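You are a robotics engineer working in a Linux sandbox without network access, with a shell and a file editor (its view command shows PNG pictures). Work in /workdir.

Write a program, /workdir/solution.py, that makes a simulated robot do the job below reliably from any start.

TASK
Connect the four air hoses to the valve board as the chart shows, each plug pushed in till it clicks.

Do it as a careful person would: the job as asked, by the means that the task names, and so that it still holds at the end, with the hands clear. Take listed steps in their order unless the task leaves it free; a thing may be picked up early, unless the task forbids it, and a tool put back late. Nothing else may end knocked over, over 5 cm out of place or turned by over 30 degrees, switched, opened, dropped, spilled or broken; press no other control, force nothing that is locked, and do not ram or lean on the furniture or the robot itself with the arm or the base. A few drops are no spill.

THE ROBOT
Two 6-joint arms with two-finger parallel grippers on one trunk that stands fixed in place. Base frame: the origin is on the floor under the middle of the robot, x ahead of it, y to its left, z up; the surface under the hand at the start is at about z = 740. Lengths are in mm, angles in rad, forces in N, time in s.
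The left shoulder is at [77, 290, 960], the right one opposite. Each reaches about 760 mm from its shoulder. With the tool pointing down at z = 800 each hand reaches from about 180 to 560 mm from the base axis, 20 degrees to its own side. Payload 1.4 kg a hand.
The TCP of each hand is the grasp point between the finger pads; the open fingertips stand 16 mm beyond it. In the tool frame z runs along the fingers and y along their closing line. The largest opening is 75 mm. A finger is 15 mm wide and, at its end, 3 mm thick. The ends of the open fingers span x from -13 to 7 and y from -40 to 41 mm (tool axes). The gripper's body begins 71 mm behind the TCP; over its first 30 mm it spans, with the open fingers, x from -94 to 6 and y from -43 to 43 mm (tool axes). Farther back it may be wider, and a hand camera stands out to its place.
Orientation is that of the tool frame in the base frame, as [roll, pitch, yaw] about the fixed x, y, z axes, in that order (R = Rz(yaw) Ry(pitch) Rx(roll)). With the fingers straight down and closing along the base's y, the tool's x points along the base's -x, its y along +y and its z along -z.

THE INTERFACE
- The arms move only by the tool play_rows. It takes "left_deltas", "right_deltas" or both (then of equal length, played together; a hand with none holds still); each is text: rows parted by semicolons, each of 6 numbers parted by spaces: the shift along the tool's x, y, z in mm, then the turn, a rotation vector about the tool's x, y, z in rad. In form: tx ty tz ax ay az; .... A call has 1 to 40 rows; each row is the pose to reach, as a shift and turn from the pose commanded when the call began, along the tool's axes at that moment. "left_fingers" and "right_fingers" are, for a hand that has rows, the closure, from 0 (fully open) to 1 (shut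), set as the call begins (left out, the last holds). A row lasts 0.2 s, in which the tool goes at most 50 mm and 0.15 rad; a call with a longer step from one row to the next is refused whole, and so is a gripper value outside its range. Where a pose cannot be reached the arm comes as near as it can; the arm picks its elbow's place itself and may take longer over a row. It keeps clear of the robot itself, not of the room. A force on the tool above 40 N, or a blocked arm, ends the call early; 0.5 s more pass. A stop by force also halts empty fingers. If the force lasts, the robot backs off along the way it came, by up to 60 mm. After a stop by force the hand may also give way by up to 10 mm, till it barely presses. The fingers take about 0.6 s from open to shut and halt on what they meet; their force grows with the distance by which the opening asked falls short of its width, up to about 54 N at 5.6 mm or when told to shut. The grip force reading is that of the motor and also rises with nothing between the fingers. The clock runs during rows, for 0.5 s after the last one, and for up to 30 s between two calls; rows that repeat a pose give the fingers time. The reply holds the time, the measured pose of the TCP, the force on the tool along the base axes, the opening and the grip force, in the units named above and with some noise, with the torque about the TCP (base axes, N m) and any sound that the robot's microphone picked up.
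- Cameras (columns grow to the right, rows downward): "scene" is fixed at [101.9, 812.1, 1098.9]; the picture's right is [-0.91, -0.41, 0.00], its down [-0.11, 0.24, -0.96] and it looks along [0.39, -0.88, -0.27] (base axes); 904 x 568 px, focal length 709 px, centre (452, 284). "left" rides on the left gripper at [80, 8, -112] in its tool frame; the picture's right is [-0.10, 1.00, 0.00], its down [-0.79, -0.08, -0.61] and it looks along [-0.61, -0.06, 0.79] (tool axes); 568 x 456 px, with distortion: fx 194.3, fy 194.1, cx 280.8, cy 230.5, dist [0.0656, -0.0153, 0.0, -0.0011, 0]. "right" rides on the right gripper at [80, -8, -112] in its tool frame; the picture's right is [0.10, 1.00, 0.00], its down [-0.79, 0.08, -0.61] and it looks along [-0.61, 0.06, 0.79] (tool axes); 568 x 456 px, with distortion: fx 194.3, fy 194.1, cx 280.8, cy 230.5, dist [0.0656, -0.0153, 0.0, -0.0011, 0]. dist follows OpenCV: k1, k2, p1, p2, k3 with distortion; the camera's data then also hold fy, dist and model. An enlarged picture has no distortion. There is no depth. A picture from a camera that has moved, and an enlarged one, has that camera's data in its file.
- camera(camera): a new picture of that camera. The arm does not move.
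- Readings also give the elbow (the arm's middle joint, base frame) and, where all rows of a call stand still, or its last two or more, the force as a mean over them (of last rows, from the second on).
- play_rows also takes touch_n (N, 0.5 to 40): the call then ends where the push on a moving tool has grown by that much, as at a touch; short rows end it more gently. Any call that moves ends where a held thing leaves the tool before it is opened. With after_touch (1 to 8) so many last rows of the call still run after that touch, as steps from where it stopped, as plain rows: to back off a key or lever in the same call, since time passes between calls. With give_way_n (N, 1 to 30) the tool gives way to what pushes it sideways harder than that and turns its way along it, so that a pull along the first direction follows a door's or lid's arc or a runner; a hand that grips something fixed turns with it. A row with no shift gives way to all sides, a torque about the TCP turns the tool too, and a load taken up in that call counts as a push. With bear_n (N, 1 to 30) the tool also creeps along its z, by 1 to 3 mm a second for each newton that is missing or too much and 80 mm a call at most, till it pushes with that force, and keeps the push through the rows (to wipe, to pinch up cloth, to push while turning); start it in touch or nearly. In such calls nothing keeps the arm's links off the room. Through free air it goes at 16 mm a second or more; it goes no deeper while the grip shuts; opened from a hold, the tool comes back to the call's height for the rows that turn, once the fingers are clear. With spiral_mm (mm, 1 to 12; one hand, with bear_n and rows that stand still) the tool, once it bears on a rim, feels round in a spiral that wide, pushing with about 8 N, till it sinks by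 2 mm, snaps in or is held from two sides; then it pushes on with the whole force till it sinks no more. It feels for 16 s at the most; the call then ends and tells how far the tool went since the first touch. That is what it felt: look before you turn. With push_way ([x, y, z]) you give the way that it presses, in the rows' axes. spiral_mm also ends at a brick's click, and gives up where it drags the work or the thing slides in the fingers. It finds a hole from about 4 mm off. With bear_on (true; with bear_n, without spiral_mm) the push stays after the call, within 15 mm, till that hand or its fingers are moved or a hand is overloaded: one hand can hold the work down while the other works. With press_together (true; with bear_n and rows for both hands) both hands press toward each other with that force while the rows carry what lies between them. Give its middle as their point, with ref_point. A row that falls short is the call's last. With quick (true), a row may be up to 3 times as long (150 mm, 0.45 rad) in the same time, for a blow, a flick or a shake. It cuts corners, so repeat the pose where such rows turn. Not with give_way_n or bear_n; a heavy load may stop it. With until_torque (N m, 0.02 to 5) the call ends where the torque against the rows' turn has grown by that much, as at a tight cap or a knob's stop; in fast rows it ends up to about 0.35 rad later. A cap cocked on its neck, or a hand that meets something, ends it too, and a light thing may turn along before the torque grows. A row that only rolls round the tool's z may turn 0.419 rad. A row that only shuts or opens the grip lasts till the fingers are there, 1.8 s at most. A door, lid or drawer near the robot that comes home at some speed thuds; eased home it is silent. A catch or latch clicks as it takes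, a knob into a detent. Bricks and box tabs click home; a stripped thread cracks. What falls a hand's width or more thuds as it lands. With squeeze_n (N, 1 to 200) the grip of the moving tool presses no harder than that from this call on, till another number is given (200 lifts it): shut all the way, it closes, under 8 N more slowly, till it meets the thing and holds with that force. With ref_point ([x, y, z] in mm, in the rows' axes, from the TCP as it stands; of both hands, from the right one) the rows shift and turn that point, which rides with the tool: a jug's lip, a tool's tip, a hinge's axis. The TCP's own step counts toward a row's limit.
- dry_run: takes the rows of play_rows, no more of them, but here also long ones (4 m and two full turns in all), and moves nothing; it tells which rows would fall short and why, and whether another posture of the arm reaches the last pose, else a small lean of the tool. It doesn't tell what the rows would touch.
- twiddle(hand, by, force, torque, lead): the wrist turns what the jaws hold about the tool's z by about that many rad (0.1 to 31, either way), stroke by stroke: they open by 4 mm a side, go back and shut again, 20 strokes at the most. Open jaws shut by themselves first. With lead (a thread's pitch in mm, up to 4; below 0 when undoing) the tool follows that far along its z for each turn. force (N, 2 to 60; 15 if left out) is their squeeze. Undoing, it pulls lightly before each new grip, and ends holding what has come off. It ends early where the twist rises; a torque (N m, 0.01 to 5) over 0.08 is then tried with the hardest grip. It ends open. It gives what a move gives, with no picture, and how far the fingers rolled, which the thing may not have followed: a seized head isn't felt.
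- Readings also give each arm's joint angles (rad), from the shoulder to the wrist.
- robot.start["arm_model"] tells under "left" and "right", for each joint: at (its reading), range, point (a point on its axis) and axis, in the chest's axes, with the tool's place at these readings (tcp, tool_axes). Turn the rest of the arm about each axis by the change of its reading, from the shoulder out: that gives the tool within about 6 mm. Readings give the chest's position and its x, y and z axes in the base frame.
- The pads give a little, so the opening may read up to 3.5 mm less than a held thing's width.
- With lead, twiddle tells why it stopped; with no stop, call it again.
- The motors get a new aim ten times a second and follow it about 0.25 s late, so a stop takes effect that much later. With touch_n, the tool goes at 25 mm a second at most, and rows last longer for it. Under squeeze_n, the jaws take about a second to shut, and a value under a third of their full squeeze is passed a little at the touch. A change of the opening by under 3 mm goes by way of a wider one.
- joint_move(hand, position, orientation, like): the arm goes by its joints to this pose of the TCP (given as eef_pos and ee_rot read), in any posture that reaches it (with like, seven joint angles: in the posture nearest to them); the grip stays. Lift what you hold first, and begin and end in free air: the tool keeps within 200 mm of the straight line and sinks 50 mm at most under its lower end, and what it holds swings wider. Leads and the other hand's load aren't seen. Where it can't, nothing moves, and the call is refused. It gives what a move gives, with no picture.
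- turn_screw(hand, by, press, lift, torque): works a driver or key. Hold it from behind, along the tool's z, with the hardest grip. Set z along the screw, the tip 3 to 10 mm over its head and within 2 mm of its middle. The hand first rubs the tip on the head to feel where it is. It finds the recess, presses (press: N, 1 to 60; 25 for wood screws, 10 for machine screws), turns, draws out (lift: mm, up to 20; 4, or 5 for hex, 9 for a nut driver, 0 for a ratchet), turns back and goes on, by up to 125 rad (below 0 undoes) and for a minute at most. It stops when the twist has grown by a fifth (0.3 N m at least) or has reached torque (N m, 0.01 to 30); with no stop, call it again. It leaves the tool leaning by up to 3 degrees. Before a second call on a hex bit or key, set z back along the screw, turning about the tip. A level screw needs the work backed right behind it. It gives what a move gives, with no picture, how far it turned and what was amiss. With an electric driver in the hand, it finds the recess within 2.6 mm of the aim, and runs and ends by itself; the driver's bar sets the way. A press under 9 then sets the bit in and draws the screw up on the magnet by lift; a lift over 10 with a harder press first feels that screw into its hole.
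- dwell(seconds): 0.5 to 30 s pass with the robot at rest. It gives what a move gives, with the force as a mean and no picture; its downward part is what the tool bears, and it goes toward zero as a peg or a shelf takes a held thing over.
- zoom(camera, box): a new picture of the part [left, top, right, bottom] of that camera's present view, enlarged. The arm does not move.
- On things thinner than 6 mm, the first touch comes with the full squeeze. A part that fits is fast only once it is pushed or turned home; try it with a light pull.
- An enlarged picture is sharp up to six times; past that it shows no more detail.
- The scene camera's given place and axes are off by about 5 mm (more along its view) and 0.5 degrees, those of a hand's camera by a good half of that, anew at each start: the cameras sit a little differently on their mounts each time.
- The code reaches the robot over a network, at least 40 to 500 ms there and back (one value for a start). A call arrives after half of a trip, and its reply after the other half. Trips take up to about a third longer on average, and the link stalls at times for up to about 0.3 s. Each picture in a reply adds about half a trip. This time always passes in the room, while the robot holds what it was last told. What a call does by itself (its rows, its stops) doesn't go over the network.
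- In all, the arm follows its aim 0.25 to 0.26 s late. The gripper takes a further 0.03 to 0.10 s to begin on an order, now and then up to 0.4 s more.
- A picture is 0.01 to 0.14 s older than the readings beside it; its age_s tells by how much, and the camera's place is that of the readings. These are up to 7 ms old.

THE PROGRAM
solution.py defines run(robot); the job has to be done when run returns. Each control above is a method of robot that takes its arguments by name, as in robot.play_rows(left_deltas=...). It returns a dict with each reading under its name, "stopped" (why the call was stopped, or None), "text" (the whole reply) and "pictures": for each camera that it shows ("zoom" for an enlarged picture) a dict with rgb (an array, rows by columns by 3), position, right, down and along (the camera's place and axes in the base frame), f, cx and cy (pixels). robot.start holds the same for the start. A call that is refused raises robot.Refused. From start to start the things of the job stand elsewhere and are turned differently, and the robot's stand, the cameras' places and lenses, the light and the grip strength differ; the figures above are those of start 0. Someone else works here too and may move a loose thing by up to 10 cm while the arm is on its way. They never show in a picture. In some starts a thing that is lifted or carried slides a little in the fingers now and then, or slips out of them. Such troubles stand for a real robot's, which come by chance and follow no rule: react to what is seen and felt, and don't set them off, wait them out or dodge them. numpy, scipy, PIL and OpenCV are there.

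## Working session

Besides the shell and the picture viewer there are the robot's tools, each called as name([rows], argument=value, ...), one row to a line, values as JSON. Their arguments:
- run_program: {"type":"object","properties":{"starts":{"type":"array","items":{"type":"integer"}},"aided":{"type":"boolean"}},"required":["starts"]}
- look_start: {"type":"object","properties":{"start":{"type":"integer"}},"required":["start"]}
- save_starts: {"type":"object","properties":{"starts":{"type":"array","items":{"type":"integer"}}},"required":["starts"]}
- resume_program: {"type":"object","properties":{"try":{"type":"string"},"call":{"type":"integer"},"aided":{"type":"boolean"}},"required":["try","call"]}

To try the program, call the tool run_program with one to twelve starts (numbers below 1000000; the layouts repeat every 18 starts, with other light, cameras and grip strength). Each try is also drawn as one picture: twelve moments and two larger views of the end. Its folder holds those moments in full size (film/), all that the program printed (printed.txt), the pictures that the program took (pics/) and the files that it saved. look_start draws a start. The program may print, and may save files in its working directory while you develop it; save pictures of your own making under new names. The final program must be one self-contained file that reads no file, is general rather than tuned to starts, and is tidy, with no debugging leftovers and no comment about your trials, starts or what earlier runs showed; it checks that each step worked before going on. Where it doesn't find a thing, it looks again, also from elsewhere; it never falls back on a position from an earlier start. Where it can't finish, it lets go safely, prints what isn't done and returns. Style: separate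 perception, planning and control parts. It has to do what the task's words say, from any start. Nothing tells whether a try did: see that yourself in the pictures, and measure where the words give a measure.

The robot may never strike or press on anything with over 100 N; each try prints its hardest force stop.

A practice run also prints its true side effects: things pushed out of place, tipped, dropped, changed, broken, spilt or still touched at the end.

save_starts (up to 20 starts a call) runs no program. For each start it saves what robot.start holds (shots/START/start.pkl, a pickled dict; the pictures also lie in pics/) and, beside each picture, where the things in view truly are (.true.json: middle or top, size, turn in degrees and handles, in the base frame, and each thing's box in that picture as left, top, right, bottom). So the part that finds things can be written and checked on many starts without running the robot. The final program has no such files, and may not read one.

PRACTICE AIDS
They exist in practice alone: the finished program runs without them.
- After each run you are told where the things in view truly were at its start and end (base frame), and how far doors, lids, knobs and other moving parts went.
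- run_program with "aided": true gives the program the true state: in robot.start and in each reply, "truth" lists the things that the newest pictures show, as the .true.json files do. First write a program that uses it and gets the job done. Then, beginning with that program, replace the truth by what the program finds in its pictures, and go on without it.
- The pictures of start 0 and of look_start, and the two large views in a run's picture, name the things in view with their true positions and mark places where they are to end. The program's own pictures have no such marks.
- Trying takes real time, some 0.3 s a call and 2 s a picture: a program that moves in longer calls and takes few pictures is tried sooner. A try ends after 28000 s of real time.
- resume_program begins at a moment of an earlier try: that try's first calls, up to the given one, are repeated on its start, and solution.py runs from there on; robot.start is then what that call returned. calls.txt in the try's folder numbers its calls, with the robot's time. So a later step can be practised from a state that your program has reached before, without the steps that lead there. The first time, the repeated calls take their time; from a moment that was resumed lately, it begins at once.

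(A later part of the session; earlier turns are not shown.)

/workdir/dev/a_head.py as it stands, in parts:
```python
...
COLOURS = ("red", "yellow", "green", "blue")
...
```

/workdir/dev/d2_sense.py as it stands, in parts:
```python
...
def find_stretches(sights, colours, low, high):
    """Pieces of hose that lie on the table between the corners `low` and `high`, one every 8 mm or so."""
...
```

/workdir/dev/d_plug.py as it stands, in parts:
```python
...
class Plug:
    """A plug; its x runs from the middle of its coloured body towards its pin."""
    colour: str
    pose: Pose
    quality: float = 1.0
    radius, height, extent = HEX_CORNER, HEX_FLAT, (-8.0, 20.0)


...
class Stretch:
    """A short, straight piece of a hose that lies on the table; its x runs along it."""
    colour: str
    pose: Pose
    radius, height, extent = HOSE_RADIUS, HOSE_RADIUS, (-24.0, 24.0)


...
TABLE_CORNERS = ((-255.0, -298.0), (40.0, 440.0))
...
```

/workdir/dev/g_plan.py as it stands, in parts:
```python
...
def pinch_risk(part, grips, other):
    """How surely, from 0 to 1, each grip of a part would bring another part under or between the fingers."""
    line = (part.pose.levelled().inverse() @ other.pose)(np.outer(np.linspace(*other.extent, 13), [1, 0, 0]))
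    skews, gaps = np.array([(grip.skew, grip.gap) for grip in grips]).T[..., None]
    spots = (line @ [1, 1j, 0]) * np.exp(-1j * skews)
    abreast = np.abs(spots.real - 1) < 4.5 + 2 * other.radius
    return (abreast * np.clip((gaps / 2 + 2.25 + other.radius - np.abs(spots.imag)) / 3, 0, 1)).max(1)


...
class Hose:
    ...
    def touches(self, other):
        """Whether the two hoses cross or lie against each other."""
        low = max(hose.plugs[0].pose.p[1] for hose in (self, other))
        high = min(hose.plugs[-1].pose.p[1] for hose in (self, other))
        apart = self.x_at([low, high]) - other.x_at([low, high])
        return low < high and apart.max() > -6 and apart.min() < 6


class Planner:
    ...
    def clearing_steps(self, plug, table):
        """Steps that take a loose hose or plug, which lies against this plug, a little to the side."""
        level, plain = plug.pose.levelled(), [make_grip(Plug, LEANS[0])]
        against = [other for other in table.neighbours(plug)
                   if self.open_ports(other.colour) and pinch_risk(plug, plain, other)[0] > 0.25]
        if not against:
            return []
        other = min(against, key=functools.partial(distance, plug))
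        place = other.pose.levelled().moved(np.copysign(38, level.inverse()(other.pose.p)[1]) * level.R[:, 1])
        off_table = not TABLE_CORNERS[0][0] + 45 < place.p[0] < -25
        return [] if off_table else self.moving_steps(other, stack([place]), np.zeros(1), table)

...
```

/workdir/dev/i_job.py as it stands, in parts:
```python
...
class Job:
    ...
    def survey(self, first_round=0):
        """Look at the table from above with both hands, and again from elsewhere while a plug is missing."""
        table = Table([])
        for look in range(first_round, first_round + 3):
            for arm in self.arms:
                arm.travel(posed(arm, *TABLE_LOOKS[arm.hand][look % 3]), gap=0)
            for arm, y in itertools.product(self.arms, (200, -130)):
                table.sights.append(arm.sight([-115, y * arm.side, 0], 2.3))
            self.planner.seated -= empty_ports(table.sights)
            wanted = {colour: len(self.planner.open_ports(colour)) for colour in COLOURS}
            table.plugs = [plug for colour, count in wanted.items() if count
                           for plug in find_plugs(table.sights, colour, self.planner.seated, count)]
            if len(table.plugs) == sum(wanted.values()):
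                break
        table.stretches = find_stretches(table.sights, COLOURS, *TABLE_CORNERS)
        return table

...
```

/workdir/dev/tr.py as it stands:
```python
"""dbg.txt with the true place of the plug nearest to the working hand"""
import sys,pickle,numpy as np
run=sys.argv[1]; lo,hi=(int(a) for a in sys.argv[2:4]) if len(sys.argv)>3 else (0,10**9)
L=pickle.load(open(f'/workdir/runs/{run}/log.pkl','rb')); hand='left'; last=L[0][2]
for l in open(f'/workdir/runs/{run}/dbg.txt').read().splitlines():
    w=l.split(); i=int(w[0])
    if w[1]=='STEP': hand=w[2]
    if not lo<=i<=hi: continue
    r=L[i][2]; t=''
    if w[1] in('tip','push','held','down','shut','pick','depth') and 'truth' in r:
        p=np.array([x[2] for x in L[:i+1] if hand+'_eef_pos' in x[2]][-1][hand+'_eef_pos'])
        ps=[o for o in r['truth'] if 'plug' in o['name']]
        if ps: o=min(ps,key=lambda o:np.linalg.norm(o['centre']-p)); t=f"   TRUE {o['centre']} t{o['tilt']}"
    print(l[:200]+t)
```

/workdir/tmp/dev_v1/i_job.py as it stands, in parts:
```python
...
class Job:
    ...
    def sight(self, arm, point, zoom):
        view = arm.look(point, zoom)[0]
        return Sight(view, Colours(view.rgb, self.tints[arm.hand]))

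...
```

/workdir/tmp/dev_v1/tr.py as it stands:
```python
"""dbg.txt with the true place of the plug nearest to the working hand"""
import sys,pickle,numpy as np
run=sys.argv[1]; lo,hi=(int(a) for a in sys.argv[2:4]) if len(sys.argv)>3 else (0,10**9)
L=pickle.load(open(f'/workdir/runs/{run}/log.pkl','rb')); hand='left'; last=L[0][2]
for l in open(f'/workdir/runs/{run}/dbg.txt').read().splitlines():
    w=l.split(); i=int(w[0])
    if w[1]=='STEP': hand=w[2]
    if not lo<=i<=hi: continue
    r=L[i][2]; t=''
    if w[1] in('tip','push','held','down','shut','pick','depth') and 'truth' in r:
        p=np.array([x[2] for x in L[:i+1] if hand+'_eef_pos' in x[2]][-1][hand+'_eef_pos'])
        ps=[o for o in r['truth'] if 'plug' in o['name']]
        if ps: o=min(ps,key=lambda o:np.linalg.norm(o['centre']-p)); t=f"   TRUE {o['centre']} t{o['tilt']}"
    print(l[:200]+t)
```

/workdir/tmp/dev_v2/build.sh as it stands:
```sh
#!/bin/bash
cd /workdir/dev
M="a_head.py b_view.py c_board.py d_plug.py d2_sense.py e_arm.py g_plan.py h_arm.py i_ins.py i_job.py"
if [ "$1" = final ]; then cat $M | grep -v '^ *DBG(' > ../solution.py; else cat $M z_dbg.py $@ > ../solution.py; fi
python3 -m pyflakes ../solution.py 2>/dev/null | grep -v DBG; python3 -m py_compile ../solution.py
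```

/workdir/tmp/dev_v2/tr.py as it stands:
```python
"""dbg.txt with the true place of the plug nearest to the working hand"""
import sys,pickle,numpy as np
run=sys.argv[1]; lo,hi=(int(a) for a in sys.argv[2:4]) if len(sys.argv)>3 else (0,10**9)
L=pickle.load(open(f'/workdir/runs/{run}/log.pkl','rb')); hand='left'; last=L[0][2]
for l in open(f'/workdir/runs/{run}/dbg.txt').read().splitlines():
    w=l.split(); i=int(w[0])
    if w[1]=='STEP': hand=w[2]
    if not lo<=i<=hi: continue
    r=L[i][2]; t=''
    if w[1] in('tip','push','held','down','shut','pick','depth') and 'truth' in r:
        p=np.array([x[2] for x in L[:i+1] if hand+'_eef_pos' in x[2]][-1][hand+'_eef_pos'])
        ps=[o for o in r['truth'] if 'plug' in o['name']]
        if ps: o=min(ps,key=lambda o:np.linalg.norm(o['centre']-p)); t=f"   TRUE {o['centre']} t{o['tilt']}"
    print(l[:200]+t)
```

View /workdir/tmp/m.png

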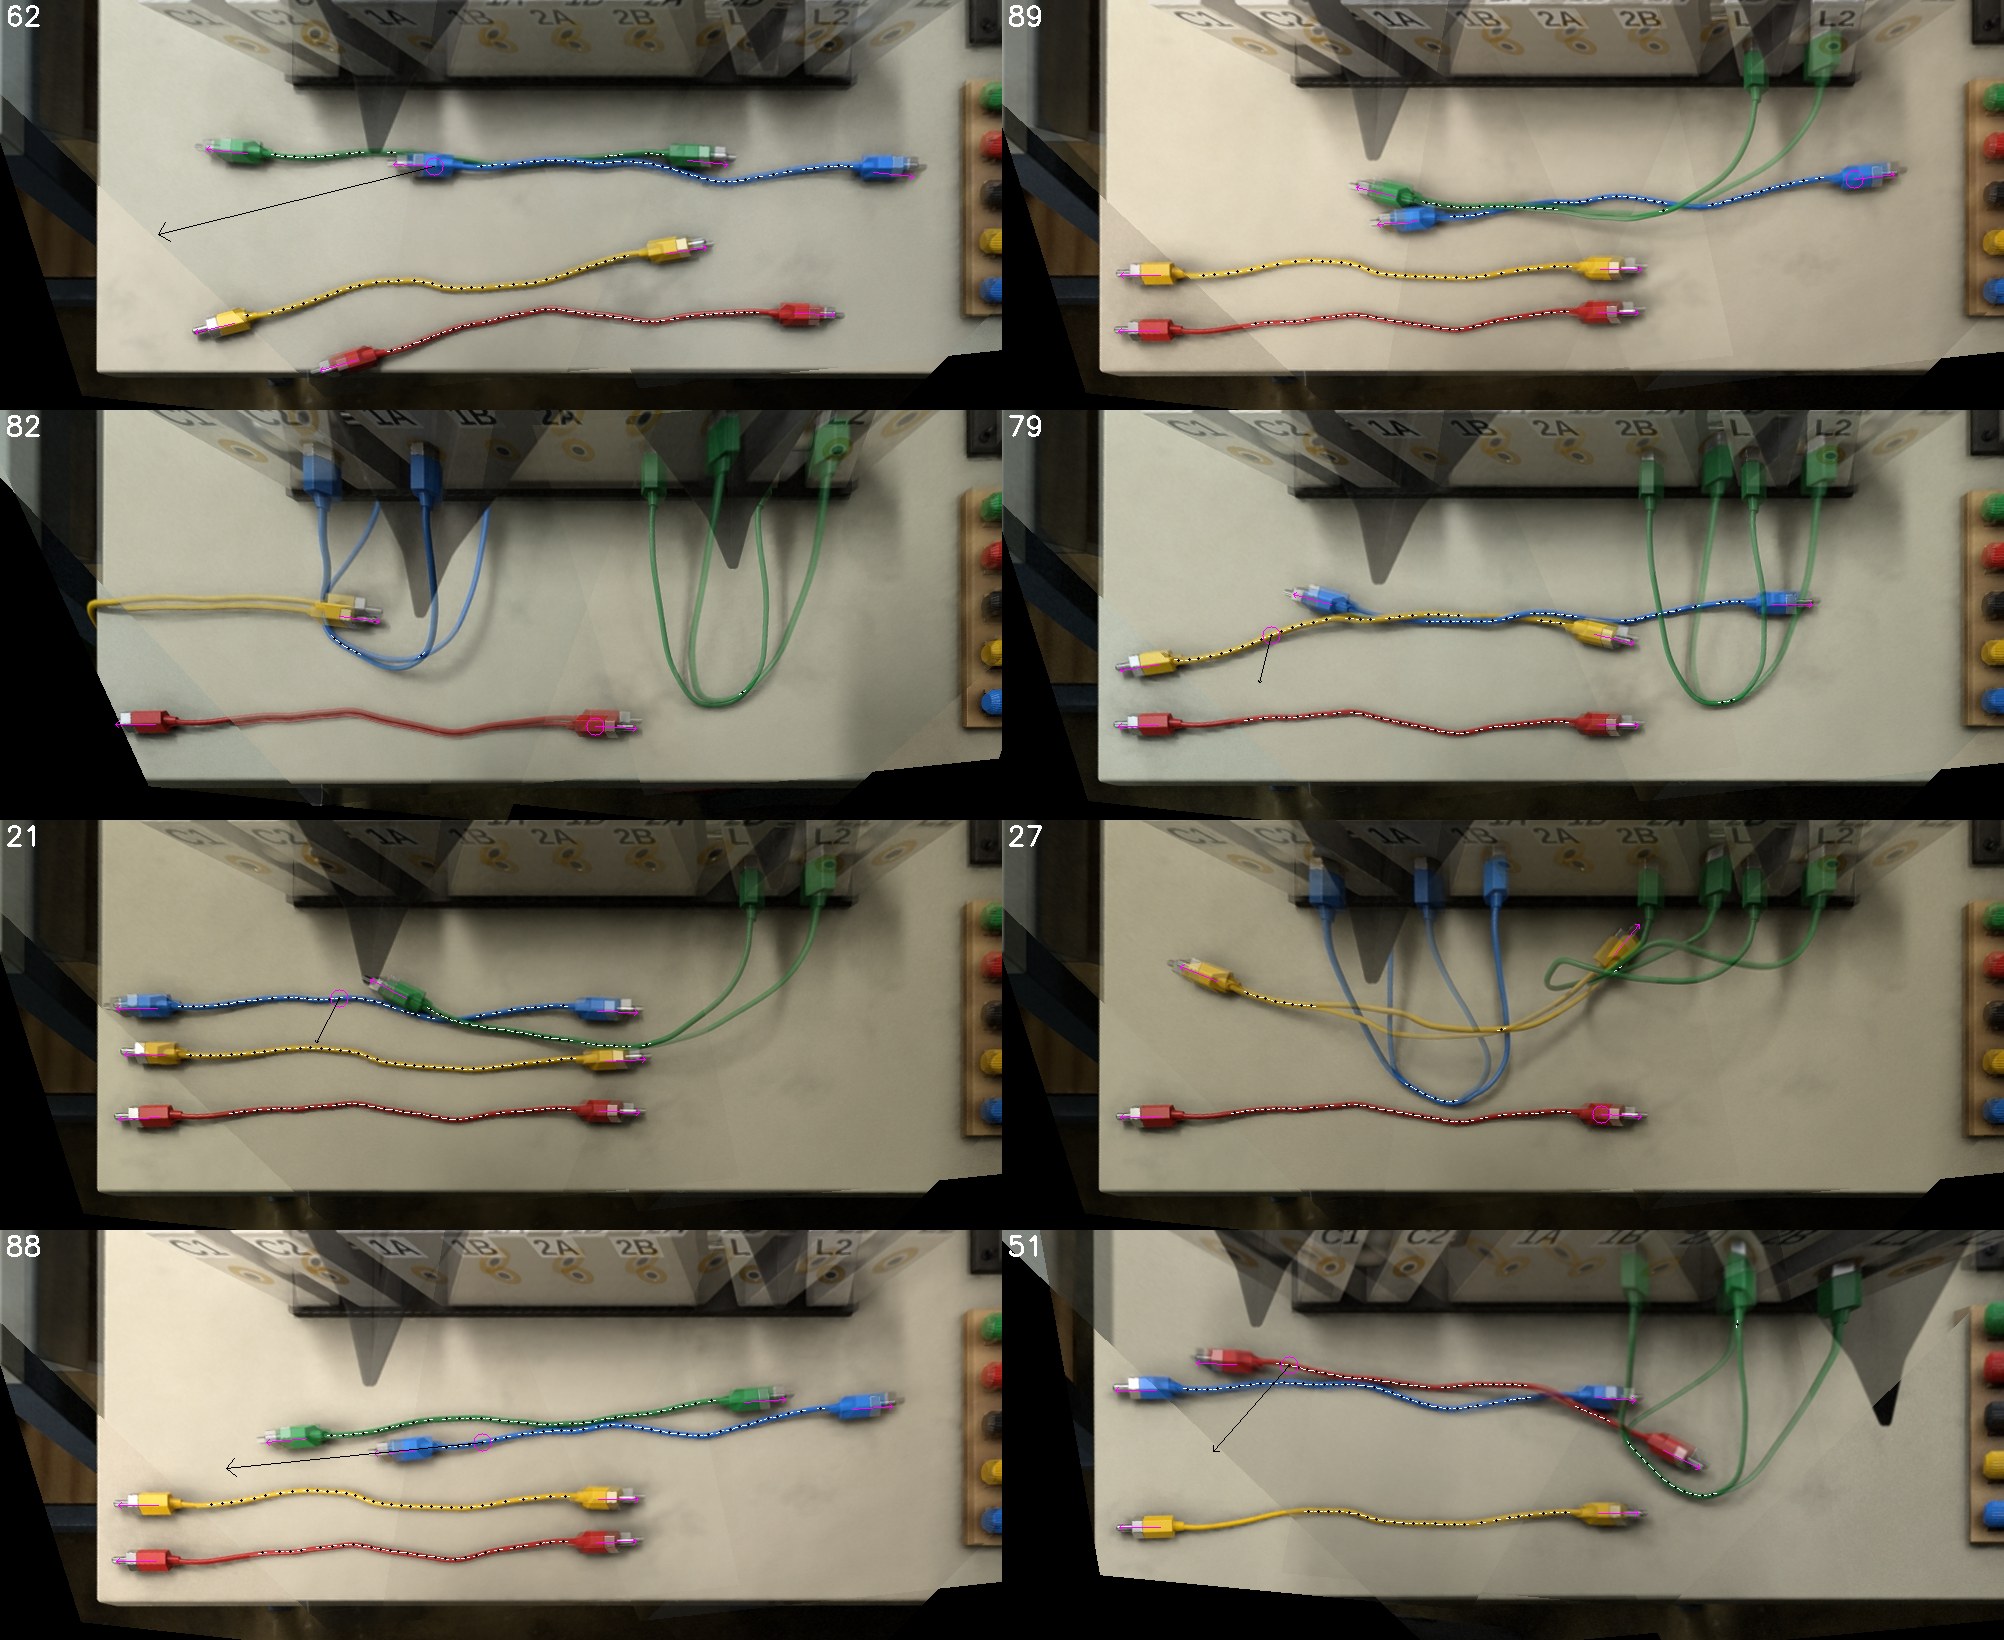

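```bash
cd /workdir/dev; python3 - <<'E'
def sub(f,a,b):
    s=open(f).read(); assert a in s,(f,a); open(f,'w').write(s.replace(a,b))
sub('d_plug.py',"(-8.0, 20.0)","(-8.0, 16.0)")
sub('d_plug.py',"(-24.0, 24.0)","(-28.0, 28.0)")
sub('g_plan.py','''    """How surely, from 0 to 1, each grip of a part would bring another part under or between the fingers."""''',
'''    """The risk, from 0 to 1, that each grip of a part takes a hose along or lands on a plug, which is half as bad."""''')
sub('g_plan.py',"np.linspace(*other.extent, 13)","np.linspace(*other.extent, 15)")
sub('g_plan.py',"""    abreast = np.abs(spots.real - 1) < 4.5 + 2 * other.radius
    return (abreast * np.clip((gaps / 2 + 2.25 + other.radius - np.abs(spots.imag)) / 3, 0, 1)).max(1)
""","""    abreast = np.abs(spots.real - 1) < 7 + 1.1 * other.radius
    inside = np.clip((gaps / 2 + 2.25 + other.radius - np.abs(spots.imag)) / 3, 0, 1)
    return (abreast * inside).max(1) / (2 if isinstance(other, Plug) else 1)
""")
sub('g_plan.py',"apart.max() > -6 and apart.min() < 6","apart.max() > -10 and apart.min() < 10")
sub('g_plan.py',"pinch_risk(plug, plain, other)[0] > 0.25","pinch_risk(plug, plain, other)[0] > 0.2")
sub('i_job.py',"""            for arm, y in itertools.product(self.arms, (200, -130)):
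                table.sights.append(arm.sight([-115, y * arm.side, 0], 2.3))
""","""            sights = [arm.sight([-115, y * arm.side, 0], 2.3) for arm in self.arms for y in (200, -130)]
            table.sights += sights
            table.stretches += find_stretches(sights, COLOURS, *TABLE_CORNERS)
""")
sub('i_job.py',"""        table.stretches = find_stretches(table.sights, COLOURS, *TABLE_CORNERS)
        return table""","        return table")
E
python3 p6.py 62 89 88 | cut -c1-150; ./build.sh
```

```text
62 start16 1.9s left blue Stretch [-67.  61.] -> (array([-118.,  273.]), -83) grip [15.  0.  0.] gap 15 cost -4.0    ||  left blue [-70. 105. 7.]  (([
89 start8 5.1s left green Plug [-91. 137.] -> 2B grip [ 36.   0. -16.] gap 32 cost 10.9    ||  left green [-91. 137. 8.] port 2B  grip [36. 0. -8.] co
88 start8 1.7s left blue Stretch [-103.   69.] -> (array([-123.,  266.]), -83) grip [15.  0.  0.] gap 15 cost 4.2    ||  right green [ -72. -133. 7.] 
```

run_program(starts=[16,0], aided=true)

```text
start 16: the program ran to its end; ended at 927 s after 377 calls; force stops 0; side effects: none; picture: runs/023_start16/film.png
truly, at the start (base frame, mm): blue air hose middle [406.0, -115.0, 744.0]; blue hose plug middle [408.0, 66.0, 747.0], turned -81.0 degrees; blue hose plug middle [406.0, -295.0, 747.0], turned 91.0 degrees; red air hose middle [289.0, -53.0, 743.0]; red hose plug middle [256.0, 123.0, 747.0], turned 107.0 degrees; red hose plug middle [293.0, -233.0, 747.0], turned 64.0 degrees; yellow air hose middle [318.0, 44.0, 743.0]; yellow hose plug middle [286.0, 220.0, 747.0], turned 99.0 degrees; yellow hose plug middle [345.0, -134.0, 747.0], turned 89.0 degrees; green air hose middle [416.0, 30.0, 743.0]; green hose plug middle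 [419.0, 210.0, 747.0], turned 68.0 degrees; green hose plug middle [414.0, -151.0, 747.0], turned 26.0 degrees; blue handle middle [311.0, -395.0, 757.0], turned 84.0 degrees; yellow handle middle [347.0, -395.0, 757.0], turned 84.0 degrees; black handle middle [383.0, -395.0, 757.0], turned 84.0 degrees; handle board middle [383.0, -395.0, 745.0], turned -90.0 degrees
truly, at the end (base frame, mm): blue air hose middle [371.0, 55.0, 764.0]; blue hose plug middle [466.0, 94.0, 786.0], turned 0.0 degrees; blue hose plug middle [466.0, 25.0, 786.0], turned 174.0 degrees; red air hose middle [377.0, 55.0, 769.0]; red hose plug middle [466.0, 146.0, 785.0], turned -87.0 degrees; red hose plug middle [466.0, -25.0, 786.0], turned 162.0 degrees; yellow air hose middle [380.0, -171.0, 767.0]; yellow hose plug middle [466.0, -246.0, 786.0], turned 33.0 degrees; yellow hose plug middle [466.0, -75.0, 786.0], turned 149.0 degrees; green air hose middle [379.0, -182.0, 766.0]; green hose plug middle [466.0, -125.0, 786.0], turned 9.0 degrees; green hose plug middle [466.0, -194.0, 786.0], turned -91.0 degrees; blue handle middle [311.0, -395.0, 757.0], turned 84.0 degrees; yellow handle middle [347.0, -395.0, 757.0], turned 84.0 degrees; black handle middle [383.0, -395.0, 757.0], turned 84.0 degrees; handle board middle [383.0, -395.0, 745.0], turned -90.0 degrees
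truly, parts that move: air supply valve turns from 0 (shut) to 90 (open) degrees: 90 at the start, 90 to 90 on the way, 90 at the end; pressure knob turns from 0 (shut) to 180 (open) degrees: 90 at the start, 90 to 90 on the way, 90 at the end
Chart: C1 red, C2 blue, 1A blue, 1B red, 2A yellow, 2B green, L1 green, L2 yellow
The yellow hose has been moved to make the job easier.
The red hose has been moved to make the job easier.
The green hose has clicked into 2B.
The green hose has clicked into L1.
The blue hose has been moved to make the job easier.
The blue hose has clicked into 1A.
The blue hose has clicked into C2.
The yellow hose has clicked into 2A.
The yellow hose has clicked into L2.
The red hose has clicked into 1B.
The red hose has clicked into C1.
All four hoses are connected.

start 0: the program ran to its end; ended at 865 s after 374 calls; force stops 0; side effects: none; picture: runs/023_start0/film.png
truly, at the start (base frame, mm): blue air hose middle [399.0, -84.0, 743.0]; blue hose plug middle [392.0, 97.0, 747.0], turned 84.0 degrees; blue hose plug middle [406.0, -264.0, 747.0], turned 81.0 degrees; red air hose middle [318.0, -56.0, 743.0]; red hose plug middle [302.0, 124.0, 747.0], turned 97.0 degrees; red hose plug middle [335.0, -235.0, 747.0], turned 78.0 degrees; yellow air hose middle [353.0, 144.0, 743.0]; yellow hose plug middle [356.0, 325.0, 747.0], turned 79.0 degrees; yellow hose plug middle [350.0, -36.0, 747.0], turned 78.0 degrees; green air hose middle [425.0, 19.0, 743.0]; green hose plug middle [439.0, 199.0, 747.0], turned 71.0 degrees; green hose plug middle [410.0, -161.0, 747.0], turned 83.0 degrees; blue handle middle [311.0, -345.0, 757.0], turned 84.0 degrees; yellow handle middle [347.0, -345.0, 757.0], turned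 84.0 degrees; black handle middle [383.0, -345.0, 757.0], turned 84.0 degrees; handle board middle [383.0, -345.0, 745.0], turned -90.0 degrees
truly, at the end (base frame, mm): blue air hose middle [370.0, 105.0, 765.0]; blue hose plug middle [466.0, 144.0, 786.0], turned -86.0 degrees; blue hose plug middle [466.0, 75.0, 786.0], turned 116.0 degrees; red air hose middle [377.0, 107.0, 770.0]; red hose plug middle [467.0, 196.0, 786.0], turned -103.0 degrees; red hose plug middle [466.0, 25.0, 786.0], turned 133.0 degrees; yellow air hose middle [383.0, -124.0, 773.0]; yellow hose plug middle [466.0, -196.0, 786.0], turned -85.0 degrees; yellow hose plug middle [466.0, -25.0, 786.0], turned 91.0 degrees; green air hose middle [370.0, -113.0, 764.0]; green hose plug middle [466.0, -75.0, 786.0], turned -99.0 degrees; green hose plug middle [466.0, -144.0, 786.0], turned -91.0 degrees; blue handle middle [311.0, -345.0, 757.0], turned 84.0 degrees; yellow handle middle [347.0, -345.0, 757.0], turned 84.0 degrees; black handle middle [383.0, -345.0, 757.0], turned 84.0 degrees; handle board middle [383.0, -345.0, 745.0], turned -90.0 degrees
truly, parts that move: air supply valve turns from 0 (shut) to 90 (open) degrees: 90 at the start, 90 to 90 on the way, 90 at the end
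Chart: C1 red, C2 blue, 1A blue, 1B red, 2A yellow, 2B green, L1 green, L2 yellow
The blue hose has been moved to make the job easier.
The red hose has been moved to make the job easier.
The green hose has clicked into L1.
The blue hose has been moved to make the job easier.
The green hose has clicked into 2B.
The blue hose has clicked into 1A.
The blue hose has clicked into C2.
The yellow hose has clicked into 2A.
The yellow hose has clicked into L2.
The red hose has clicked into 1B.
The red hose has clicked into C1.
All four hoses are connected.
```

```bash
cd /workdir/dev; cp -r /workdir/dev /workdir/tmp/dev_v3; python3 tr.py 023_start16 | cut -c1-190 | grep -v PLUGS | head -150
```

```text
40 >> Chart: C1 red, C2 blue, 1A blue, 1B red, 2A yellow, 2B green, L1 green, L2 yellow
46 STEP left blue [-67.  59.   3.] Stretch port False place (array([-113.,  271.,    3.]), np.float64(-84.0)) grip [15.  0.  0.] gap 15 cost -3.9
49   approach [-70.3  58.6   2.8] h -84 q 0.00 grip [15.  0.  0.] gap 15 cost 20.0 was 0.0
49 STEP left yellow [-189.  260.    7.] Plug port False place (array([-145.,  318.,    7.]), np.float64(90.0)) grip [ 15.   0. 180.] gap 26 cost 2.0
52   approach [-187.7  260.4    7. ] h 105 q 0.57 grip [ 15.   0. 180.] gap 26 cost 0.0 was 0.0
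54   pick [-187.7  260.2    6.3] [ 0.6 -0. ] h 104 q 0.63   TRUE [286.0, 220.0, 747.0] t90
56   down [-2.3 -0.   0.5] [ 0.3  0.3 -0.1] F [-1.9, 1.3, 11.9] gap 26.7 0.0   TRUE [286.0, 220.0, 747.0] t90
57   shut [-0.3  0.1  0.4] [ 0.2 -0.1 -0.2] F [-2.2, 2.3, 12.9] gap 15.5 60.4   TRUE [286.0, 220.0, 747.0] t90
60 >> The yellow hose has been moved to make the job easier.
70 STEP left blue [-66.  48.   3.] Stretch port False place (array([-106.,  260.,    3.]), np.float64(-83.0)) grip [15.  0.  0.] gap 15 cost -3.7
73   approach [-69.2  47.4   2.8] h -82 q 0.00 grip [15.  0.  0.] gap 15 cost 20.0 was 0.0
73 STEP left red [-216.  164.    7.] Plug port False place (array([-190.,  318.,    7.]), np.float64(90.0)) grip [ 15.   0. 180.] gap 26 cost 2.0
76   approach [-217.4  162.5    6.5] h 107 q 0.65 grip [ 15.   0. 180.] gap 26 cost 0.0 was 0.0
78   pick [-217.3  161.9    5.7] [-0.7 -0.2] h 107 q 0.67   TRUE [256.0, 123.0, 747.0] t90
80   down [-2.6  0.5  1. ] [ 0.6  0.5 -0.2] F [-1.2, 2.1, 12.5] gap 26.5 0.1   TRUE [256.0, 123.0, 747.0] t90
81   shut [-0.6  0.9  1. ] [ 0.5 -0.  -0.1] F [0.1, 0.6, 12.6] gap 15.5 59.7   TRUE [255.0, 123.0, 748.0] t90
84 >> The red hose has been moved to make the job easier.
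94 STEP left blue [-67.  65.   3.] Stretch port False place (array([-109.,  277.,    3.]), np.float64(-85.0)) grip [15.  0.  0.] gap 15 cost -4.1
97   approach [-70.8  65.    2.8] h -86 q 0.00 grip [15.  0.  0.] gap 15 cost 20.0 was 0.0
97 STEP right green [-58. 250.   7.] Plug port 2B place None grip [36.  0. -8.] gap 29 cost 9.3
100   approach [-59.5 251.3   6.7] h 85 q 0.73 grip [36.  0. -8.] gap 29 cost 0.2 was 0.2
102   pick [-59.2 251.7   6.7] [ 0.2 -0.5] h 86 q 0.72   TRUE [419.0, 210.0, 747.0] t90
105   down [-1.5  1.6 -2. ] [-0.1  0.1  0.2] F [0.0, -1.8, 4.7] gap 28.8 0.1   TRUE [419.0, 210.0, 747.0] t90
106   shut [-1.7  2.1 -2.2] [-0.1  0.2  0.3] F [-1.7, -4.7, 3.8] gap 15.3 59.8   TRUE [418.0, 211.0, 747.0] t90
112   held [-0.3  0.7  8.7] change [0.7 0.7 0.8] [-1.8  0.1  0.9] q 0.72   TRUE [441.0, -122.0, 787.0] t90
112   mouth [0.  0.3 0.9]
114     tip steady [-5.6 -1.9  5.5] F [-2.4, -1.5, -0.1]   TRUE [447.0, -126.0, 791.0] t90
115     tip touch [ 1.7 -1.4  5.4] F [-9.2, -2.6, 2.3]   TRUE [453.0, -124.0, 790.0] t90
115   room 9.607929457816514 [1.7 0.3 0.9]
116     tip rub -1.7 1.6 [ 6.4 -2.7  0.5] F [-5.0, -0.3, 4.3]   TRUE [460.0, -125.0, 786.0] t91
117     tip shove 13.0 [ 7.3 -2.   0.8] F [-5.8, -1.3, -1.4]   TRUE [461.0, -125.0, 786.0] t91
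118   TEXT heard: snap
118     tip shove 24.0 [12.2 -2.1  1.1] F [-5.4, -1.7, -2.9]   TRUE [466.0, -125.0, 786.0] t91
118 >> The green hose has clicked into 2B.
128 STEP right green [ -46. -193.    7.] Plug port L1 place None grip [36.  0.  0.] gap 26 cost 0.0
131   approach [ -42.8 -196.1    7.2] h -5 q 0.70 grip [36. -8. 16.] gap 32 cost 1.2 was 0.0
133   pick [ -43.  -192.4    7. ] [-0.3  1.7] h -5 q 0.78   TRUE [442.0, -246.0, 748.0] t88
135   down [-1.3 -0.3 -2.3] [-0.1  0.   0.1] F [-1.3, 0.9, 5.8] gap 32.5 0.0   TRUE [442.0, -246.0, 748.0] t88
136   shut [-0.4 -1.6 -2.7] [ 0.1 -0.2 -0.1] F [-0.6, 0.7, 2.2] gap 13.7 60.2   TRUE [442.0, -240.0, 749.0] t90
142   held [-2.7  1.  10.6] change [1.5 1.3 2.2] [24.2  0.6 -0.1] q 0.72   TRUE [443.0, -193.0, 791.0] t90
142   mouth [0.  0.1 0.8]
145     tip steady [-6.5 -2.7  3.2] F [-1.6, 0.7, -0.6]   TRUE [446.0, -196.0, 789.0] t90
146     tip touch [ 2.2 -2.3  5.8] F [-9.3, -2.0, 2.9]   TRUE [453.0, -195.0, 791.0] t90
146   room 12.273722200446258 [2.2 0.1 0.8]
147     tip rub -1.7 1.6 [ 6.5 -2.8  0.4] F [-5.6, 0.9, 5.9]   TRUE [460.0, -194.0, 785.0] t92
148     tip shove 13.0 [ 7.3 -2.   1. ] F [-3.7, -0.8, -2.4]   TRUE [461.0, -194.0, 786.0] t91
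149   TEXT heard: snap
149     tip shove 24.0 [12.6 -1.9  1.2] F [-5.1, -0.3, -3.4]   TRUE [466.0, -194.0, 786.0] t91
149 >> The green hose has clicked into L1.
159 STEP left blue [-68. 106.   7.] Plug port False place (array([-70., 318.,   7.]), np.float64(90.0)) grip [ 15.   0. 180.] gap 26 cost -6.0
162   approach [-68.6 105.5   6.9] h 89 q 0.59 grip [ 15.   0. 180.] gap 26 cost 0.0 was 0.0
164   pick [-68.5 105.8   6.6] [0.2 1.4] h 89 q 0.67   TRUE [408.0, 66.0, 747.0] t90
166   down [-0.5  1.8 -0.1] [-0.   0.1  0.2] F [-1.1, 0.8, 6.1] gap 25.8 0.1   TRUE [407.0, 66.0, 747.0] t90
167   shut [0.7 1.3 0. ] [-0.3 -0.1  0.2] F [0.0, -1.0, 6.5] gap 15.5 60.3   TRUE [408.0, 66.0, 748.0] t91
170 >> The blue hose has been moved to make the job easier.
180 STEP left blue [-74. -17.   7.] Plug port 1A place None grip [36.  0.  0.] gap 26 cost 2.5
183   approach [-72.1 -18.7   7.7] h -91 q 0.67 grip [36.  0.  0.] gap 26 cost 0.0 was 2.5
185   pick [-73.4 -19.1   7.9] [ 1.2 -0.7] h -91 q 0.70   TRUE [404.0, -79.0, 747.0] t90
187   down [-2.3 -0.3 -1. ] [0.2 0.2 0. ] F [0.6, 1.3, 4.6] gap 25.8 0.1   TRUE [404.0, -79.0, 747.0] t90
188   shut [-1.2 -1.1 -0.9] [-0.1  0.   0.1] F [0.2, 0.7, 2.7] gap 15.3 59.9   TRUE [403.0, -80.0, 747.0] t90
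195   held [ 2.1 -0.4  7.9] change [-2.1 -0.4  1.3] [-0.9  1.9 -0.5] q 0.64   TRUE [441.0, 23.0, 786.0] t90
195   mouth [0.  1.7 1.7]
197     tip steady [-7.3  3.2  3.4] F [-0.5, 0.1, -2.2]   TRUE [450.0, 28.0, 788.0] t92
198     tip touch [-2.   2.4  6.9] F [-10.3, 4.6, 2.6]   TRUE [454.0, 26.0, 792.0] t91
198   room 10.911602451524722 [-2.   1.7  1.7]
199     tip rub 1.7 -1.6 [5.7 1.8 0.5] F [-4.1, -1.1, 2.2]   TRUE [460.0, 25.0, 785.0] t93
200     tip shove 13.0 [7.1 1.  1.3] F [-4.2, 1.8, -2.5]   TRUE [461.0, 25.0, 785.0] t93
201   TEXT heard: snap
201     tip shove 24.0 [11.9  0.9  1.5] F [-4.7, 3.0, -2.5]   TRUE [466.0, 25.0, 785.0] t92
201 >> The blue hose has clicked into 1A.
211 STEP left blue [-78. 335.   7.] Plug port C2 place None grip [36.  0.  0.] gap 26 cost 0.0
214   approach [-74.5 341.3   7.6] h 65 q 0.74 grip [36.  0. -8.] gap 29 cost 0.2 was 0.0
216   pick [-75.3 340.3   8.4] [ 0.3 -0.7] h 65 q 0.75   TRUE [404.0, 296.0, 747.0] t90
218   down [-1.7 -0.7 -1. ] [-0.   0.4 -0.1] F [-1.8, 0.8, 6.2] gap 29.4 0.0   TRUE [404.0, 296.0, 747.0] t90
219   shut [-0.3 -1.3 -1.2] [-0.   0.  -0.4] F [-0.2, -0.5, 7.4] gap 15.3 59.8   TRUE [406.0, 296.0, 748.0] t90
227   held [ 0.9 -0.6  8.6] change [-3.2 -0.6  1.2] [ 1.4  1.3 -0.4] q 0.64   TRUE [440.0, 92.0, 787.0] t90
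227   mouth [0.  2.  1.9]
229     tip steady [-7.1  3.8  3.7] F [-1.4, 0.4, -1.6]   TRUE [449.0, 98.0, 789.0] t91
230     tip touch [-1.4  2.5  7.7] F [-11.1, 2.8, 1.8]   TRUE [454.0, 96.0, 793.0] t91
230   room 11.728712795210527 [-1.4  2.   1.9]
231     tip rub 1.7 -1.6 [6.  1.3 0.4] F [-4.2, -1.4, 2.6]   TRUE [460.0, 94.0, 785.0] t93
232     tip shove 13.0 [6.7 0.6 1.1] F [-5.0, 1.6, -2.9]   TRUE [461.0, 94.0, 785.0] t92
233   TEXT heard: snap
233     tip shove 24.0 [12.1  0.3  1.4] F [-4.1, 1.8, -4.6]   TRUE [466.0, 94.0, 786.0] t92
233 >> The blue hose has clicked into C2.
243 STEP left yellow [-137.  -21.    7.] Plug port 2A place None grip [36.  0.  0.] gap 26 cost 2.5
246   approach [-138.3  -24.2    7.6] h -91 q 0.64 grip [36.  0.  0.] gap 26 cost 0.0 was 0.0
248   pick [-138.   -23.7    7.4] [ 0.5 -1. ] h -90 q 0.65   TRUE [340.0, -83.0, 747.0] t90
251   down [-0.8 -1.4 -0.5] [0.  0.1 0. ] F [1.6, 2.1, 6.9] gap 26.7 0.0   TRUE [340.0, -83.0, 747.0] t90
252   shut [ 0.3 -2.9 -0.3] [-0.3 -0.2  0.2] F [0.9, 0.3, 3.8] gap 15.5 60.5   TRUE [340.0, -84.0, 747.0] t90
258   held [ 1.8 -0.7  9.7] change [ 0.9 -0.7  0.6] [ 0.9  0.3 -0.5] q 0.65   TRUE [441.0, -77.0, 784.0] t90
258   mouth [0.  0.8 1.9]
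260     tip steady [-7.6  1.4  5.2] F [-0.5, 1.6, -1.4]   TRUE [446.0, -73.0, 791.0] t90
261     tip touch [ 2.1  0.7 10.8] F [-10.9, 6.3, 2.5]   TRUE [454.0, -76.0, 797.0] t90
261   room 8.210669221328772 [2.1 0.8 1.9]
262     tip rub 1.7 -1.6 [ 4.3  2.3 -0.2] F [-4.9, 0.1, 2.2]   TRUE [458.0, -75.0, 786.0] t91
263     tip shove 13.0 [8.2 1.7 0.5] F [-7.5, 4.6, -2.6]   TRUE [462.0, -75.0, 786.0] t90
264   TEXT heard: snap
264     tip shove 24.0 [12.4  1.7  0.7] F [-6.4, 3.7, -3.3]   TRUE [466.0, -75.0, 786.0] t90
265     tip shove 28.0 [12.7  1.7  0.5] F [-6.7, 3.1, -1.2]   TRUE [466.0, -75.0, 786.0] t90
265 >> The yellow hose has clicked into 2A.
275 STEP right yellow [-160.  236.    7.] Plug port L2 place None grip [36.  0.  0.] gap 26 cost 0.0
278   approach [-161.5  237.8    7.5] h 86 q 0.68 grip [36.  0.  8.] gap 29 cost 0.2 was 0.0
280   pick [-158.2  236.8    7. ] [-1.  -0.8] h 86 q 0.67   TRUE [317.0, 197.0, 747.0] t90
282   down [ 0.7 -0.2 -2.4] [-0.2 -0.  -0.1] F [0.3, 0.1, 2.9] gap 29.4 0.1   TRUE [317.0, 197.0, 747.0] t90
283   shut [-0.1  0.3 -2.5] [0.3 0.4 0.1] F [-0.3, 0.9, 3.8] gap 15.3 59.6   TRUE [316.0, 199.0, 747.0] t89
289   held [-1.9  0.8  9.3] change [1.  0.8 0.9] [1.1 0.7 0.1] q 0.72   TRUE [440.0, -245.0, 787.0] t89
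289   mouth [ 0.  -0.8  0.9]
292     tip steady [-6.5 -1.7  4.9] F [0.2, 0.3, 0.4]   TRUE [447.0, -247.0, 790.0] t90
293     tip touch [ 0.6 -3.8  2.7] F [-10.0, 0.4, 3.3]   TRUE [453.0, -249.0, 788.0] t89
293   room 12.40634728277671 [ 0.6 -0.8  0.9]
294     tip rub -1.7 1.6 [-0.1 -6.8 -9. ] F [-4.9, 0.2, 2.6]   TRUE [453.0, -252.0, 776.0] t89
295     tip shove 13.0 [  0.2  -7.1 -11.1] F [-9.3, 1.3, 3.4]   TRUE [453.0, -252.0, 774.0] t89
296     tip rub -1.7 -2.0 [1.2 0.8 4.1] F [-2.0, -0.9, -5.4]   TRUE [455.0, -246.0, 787.0] t89
297     tip shove 13.0 [ 7.1 -0.9  1.6] F [-7.9, -0.3, 0.6]   TRUE [461.0, -246.0, 786.0] t90
298   TEXT heard: snap
298     tip shove 24.0 [13.  -1.   1.8] F [-5.8, 0.3, 3.3]   TRUE [466.0, -246.0, 786.0] t90
298 >> The yellow hose has clicked into L2.
308 STEP left red [-183.  -19.    7.] Plug port 1B place None grip [36.  0.  0.] gap 26 cost 0.0
311   approach [-186.2  -21.4    7.6] h -92 q 0.66 grip [36.  0.  0.] gap 26 cost 0.0 was 0.0
313   pick [-186.4  -20.7    7.5] [ 0.9 -0.7] h -91 q 0.70   TRUE [292.0, -80.0, 747.0] t90
316   down [-0.8  0.8 -0.8] [0.2 0.1 0.1] F [-1.8, 3.4, 6.4] gap 25.6 0.0   TRUE [292.0, -80.0, 747.0] t90
317   shut [-0.1 -0.1 -0.6] [-0.  -0.   0.2] F [-2.0, 3.0, 7.7] gap 15.3 59.9   TRUE [290.0, -81.0, 747.0] t90
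324   held [ 2.5 -0.5  7.2] change [-3.9 -0.5  1.9] [-0.2  2.1 -0.2] q 0.66   TRUE [441.0, -26.0, 784.0] t90
324   mouth [0.  1.1 2.2]
327     tip steady [-5.5  2.3  6. ] F [-1.5, 1.4, -0.4]   TRUE [452.0, -23.0, 791.0] t92
328     tip touch [-1.4  2.6  5.1] F [-8.9, 3.6, 1.8]   TRUE [454.0, -25.0, 791.0] t92
328   room 9.680769843552037 [-1.4  1.1  2.2]
329     tip rub 1.7 -1.6 [ 5.5  2.4 -0.5] F [-4.9, -0.1, 2.3]   TRUE [460.0, -25.0, 785.0] t93
330     tip shove 13.0 [6.8 1.9 0.3] F [-6.9, 3.7, -1.4]   TRUE [461.0, -25.0, 785.0] t93
331   TEXT heard: snap
331     tip shove 24.0 [12.2  1.6  0.4] F [-6.3, 2.2, -1.4]   TRUE [466.0, -25.0, 785.0] t93
331 >> The red hose has clicked into 1B.
341 STEP left red [-195.  275.    7.] Plug port C1 place None grip [ 30.   8. -16.] gap 32 cost 1.7
344   approach [-193.9  278.7    8.1] h 100 q 0.72 grip [ 30.   8. -16.] gap 32 cost 1.7 was 1.7
346   pick [-193.8  279.1    7.7] [-1.2 -0.4] h 100 q 0.73   TRUE [280.0, 236.0, 747.0] t90
348   down [-1.1 -0.2 -0.5] [ 0.1  0.2 -0.1] F [0.2, -1.0, 6.0] gap 32.5 0.0   TRUE [280.0, 236.0, 747.0] t90
349   shut [-1.3 -0.  -1. ] [ 0.2  0.2 -0. ] F [0.0, 0.1, 5.3] gap 13.4 60.1   TRUE [283.0, 238.0, 748.0] t90
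355   held [ 0.5 -0.7 11.9] change [ 0.9 -0.8  0.6] [-21.8   1.2   0. ] q 0.74   TRUE [443.0, 144.0, 787.0] t89
355   mouth [0.  1.4 1.5]
358     tip steady [-7.3  3.4  4.8] F [0.5, -0.4, -1.1]   TRUE [446.0, 149.0, 790.0] t90
359     tip touch [1.9 1.3 8.3] F [-9.8, 2.3, 1.9]   TRUE [454.0, 146.0, 794.0] t91
359   room 7.708708037553526 [1.9 1.4 1.5]
360     tip rub 1.7 -1.6 [ 6.6  1.5 -0.3] F [-5.4, -0.8, 5.5]   TRUE [460.0, 146.0, 785.0] t91
361     tip shove 13.0 [8.4 0.7 0.5] F [-6.2, 1.2, -2.6]   TRUE [462.0, 146.0, 786.0] t91
362   TEXT heard: snap
362     tip shove 24.0 [12.6  0.8  0.5] F [-6.5, 1.4, -1.7]   TRUE [466.0, 146.0, 786.0] t91
363   TEXT stopped in row 8 (left hand): the arm was blocked; the commanded pose is now the measured one
363     tip shove 28.0 [13.4  1.   1.8] F [0.2, -0.8, -2.6]   TRUE [466.0, 146.0, 785.0] t92
363 >> The red hose has clicked into C1.
```

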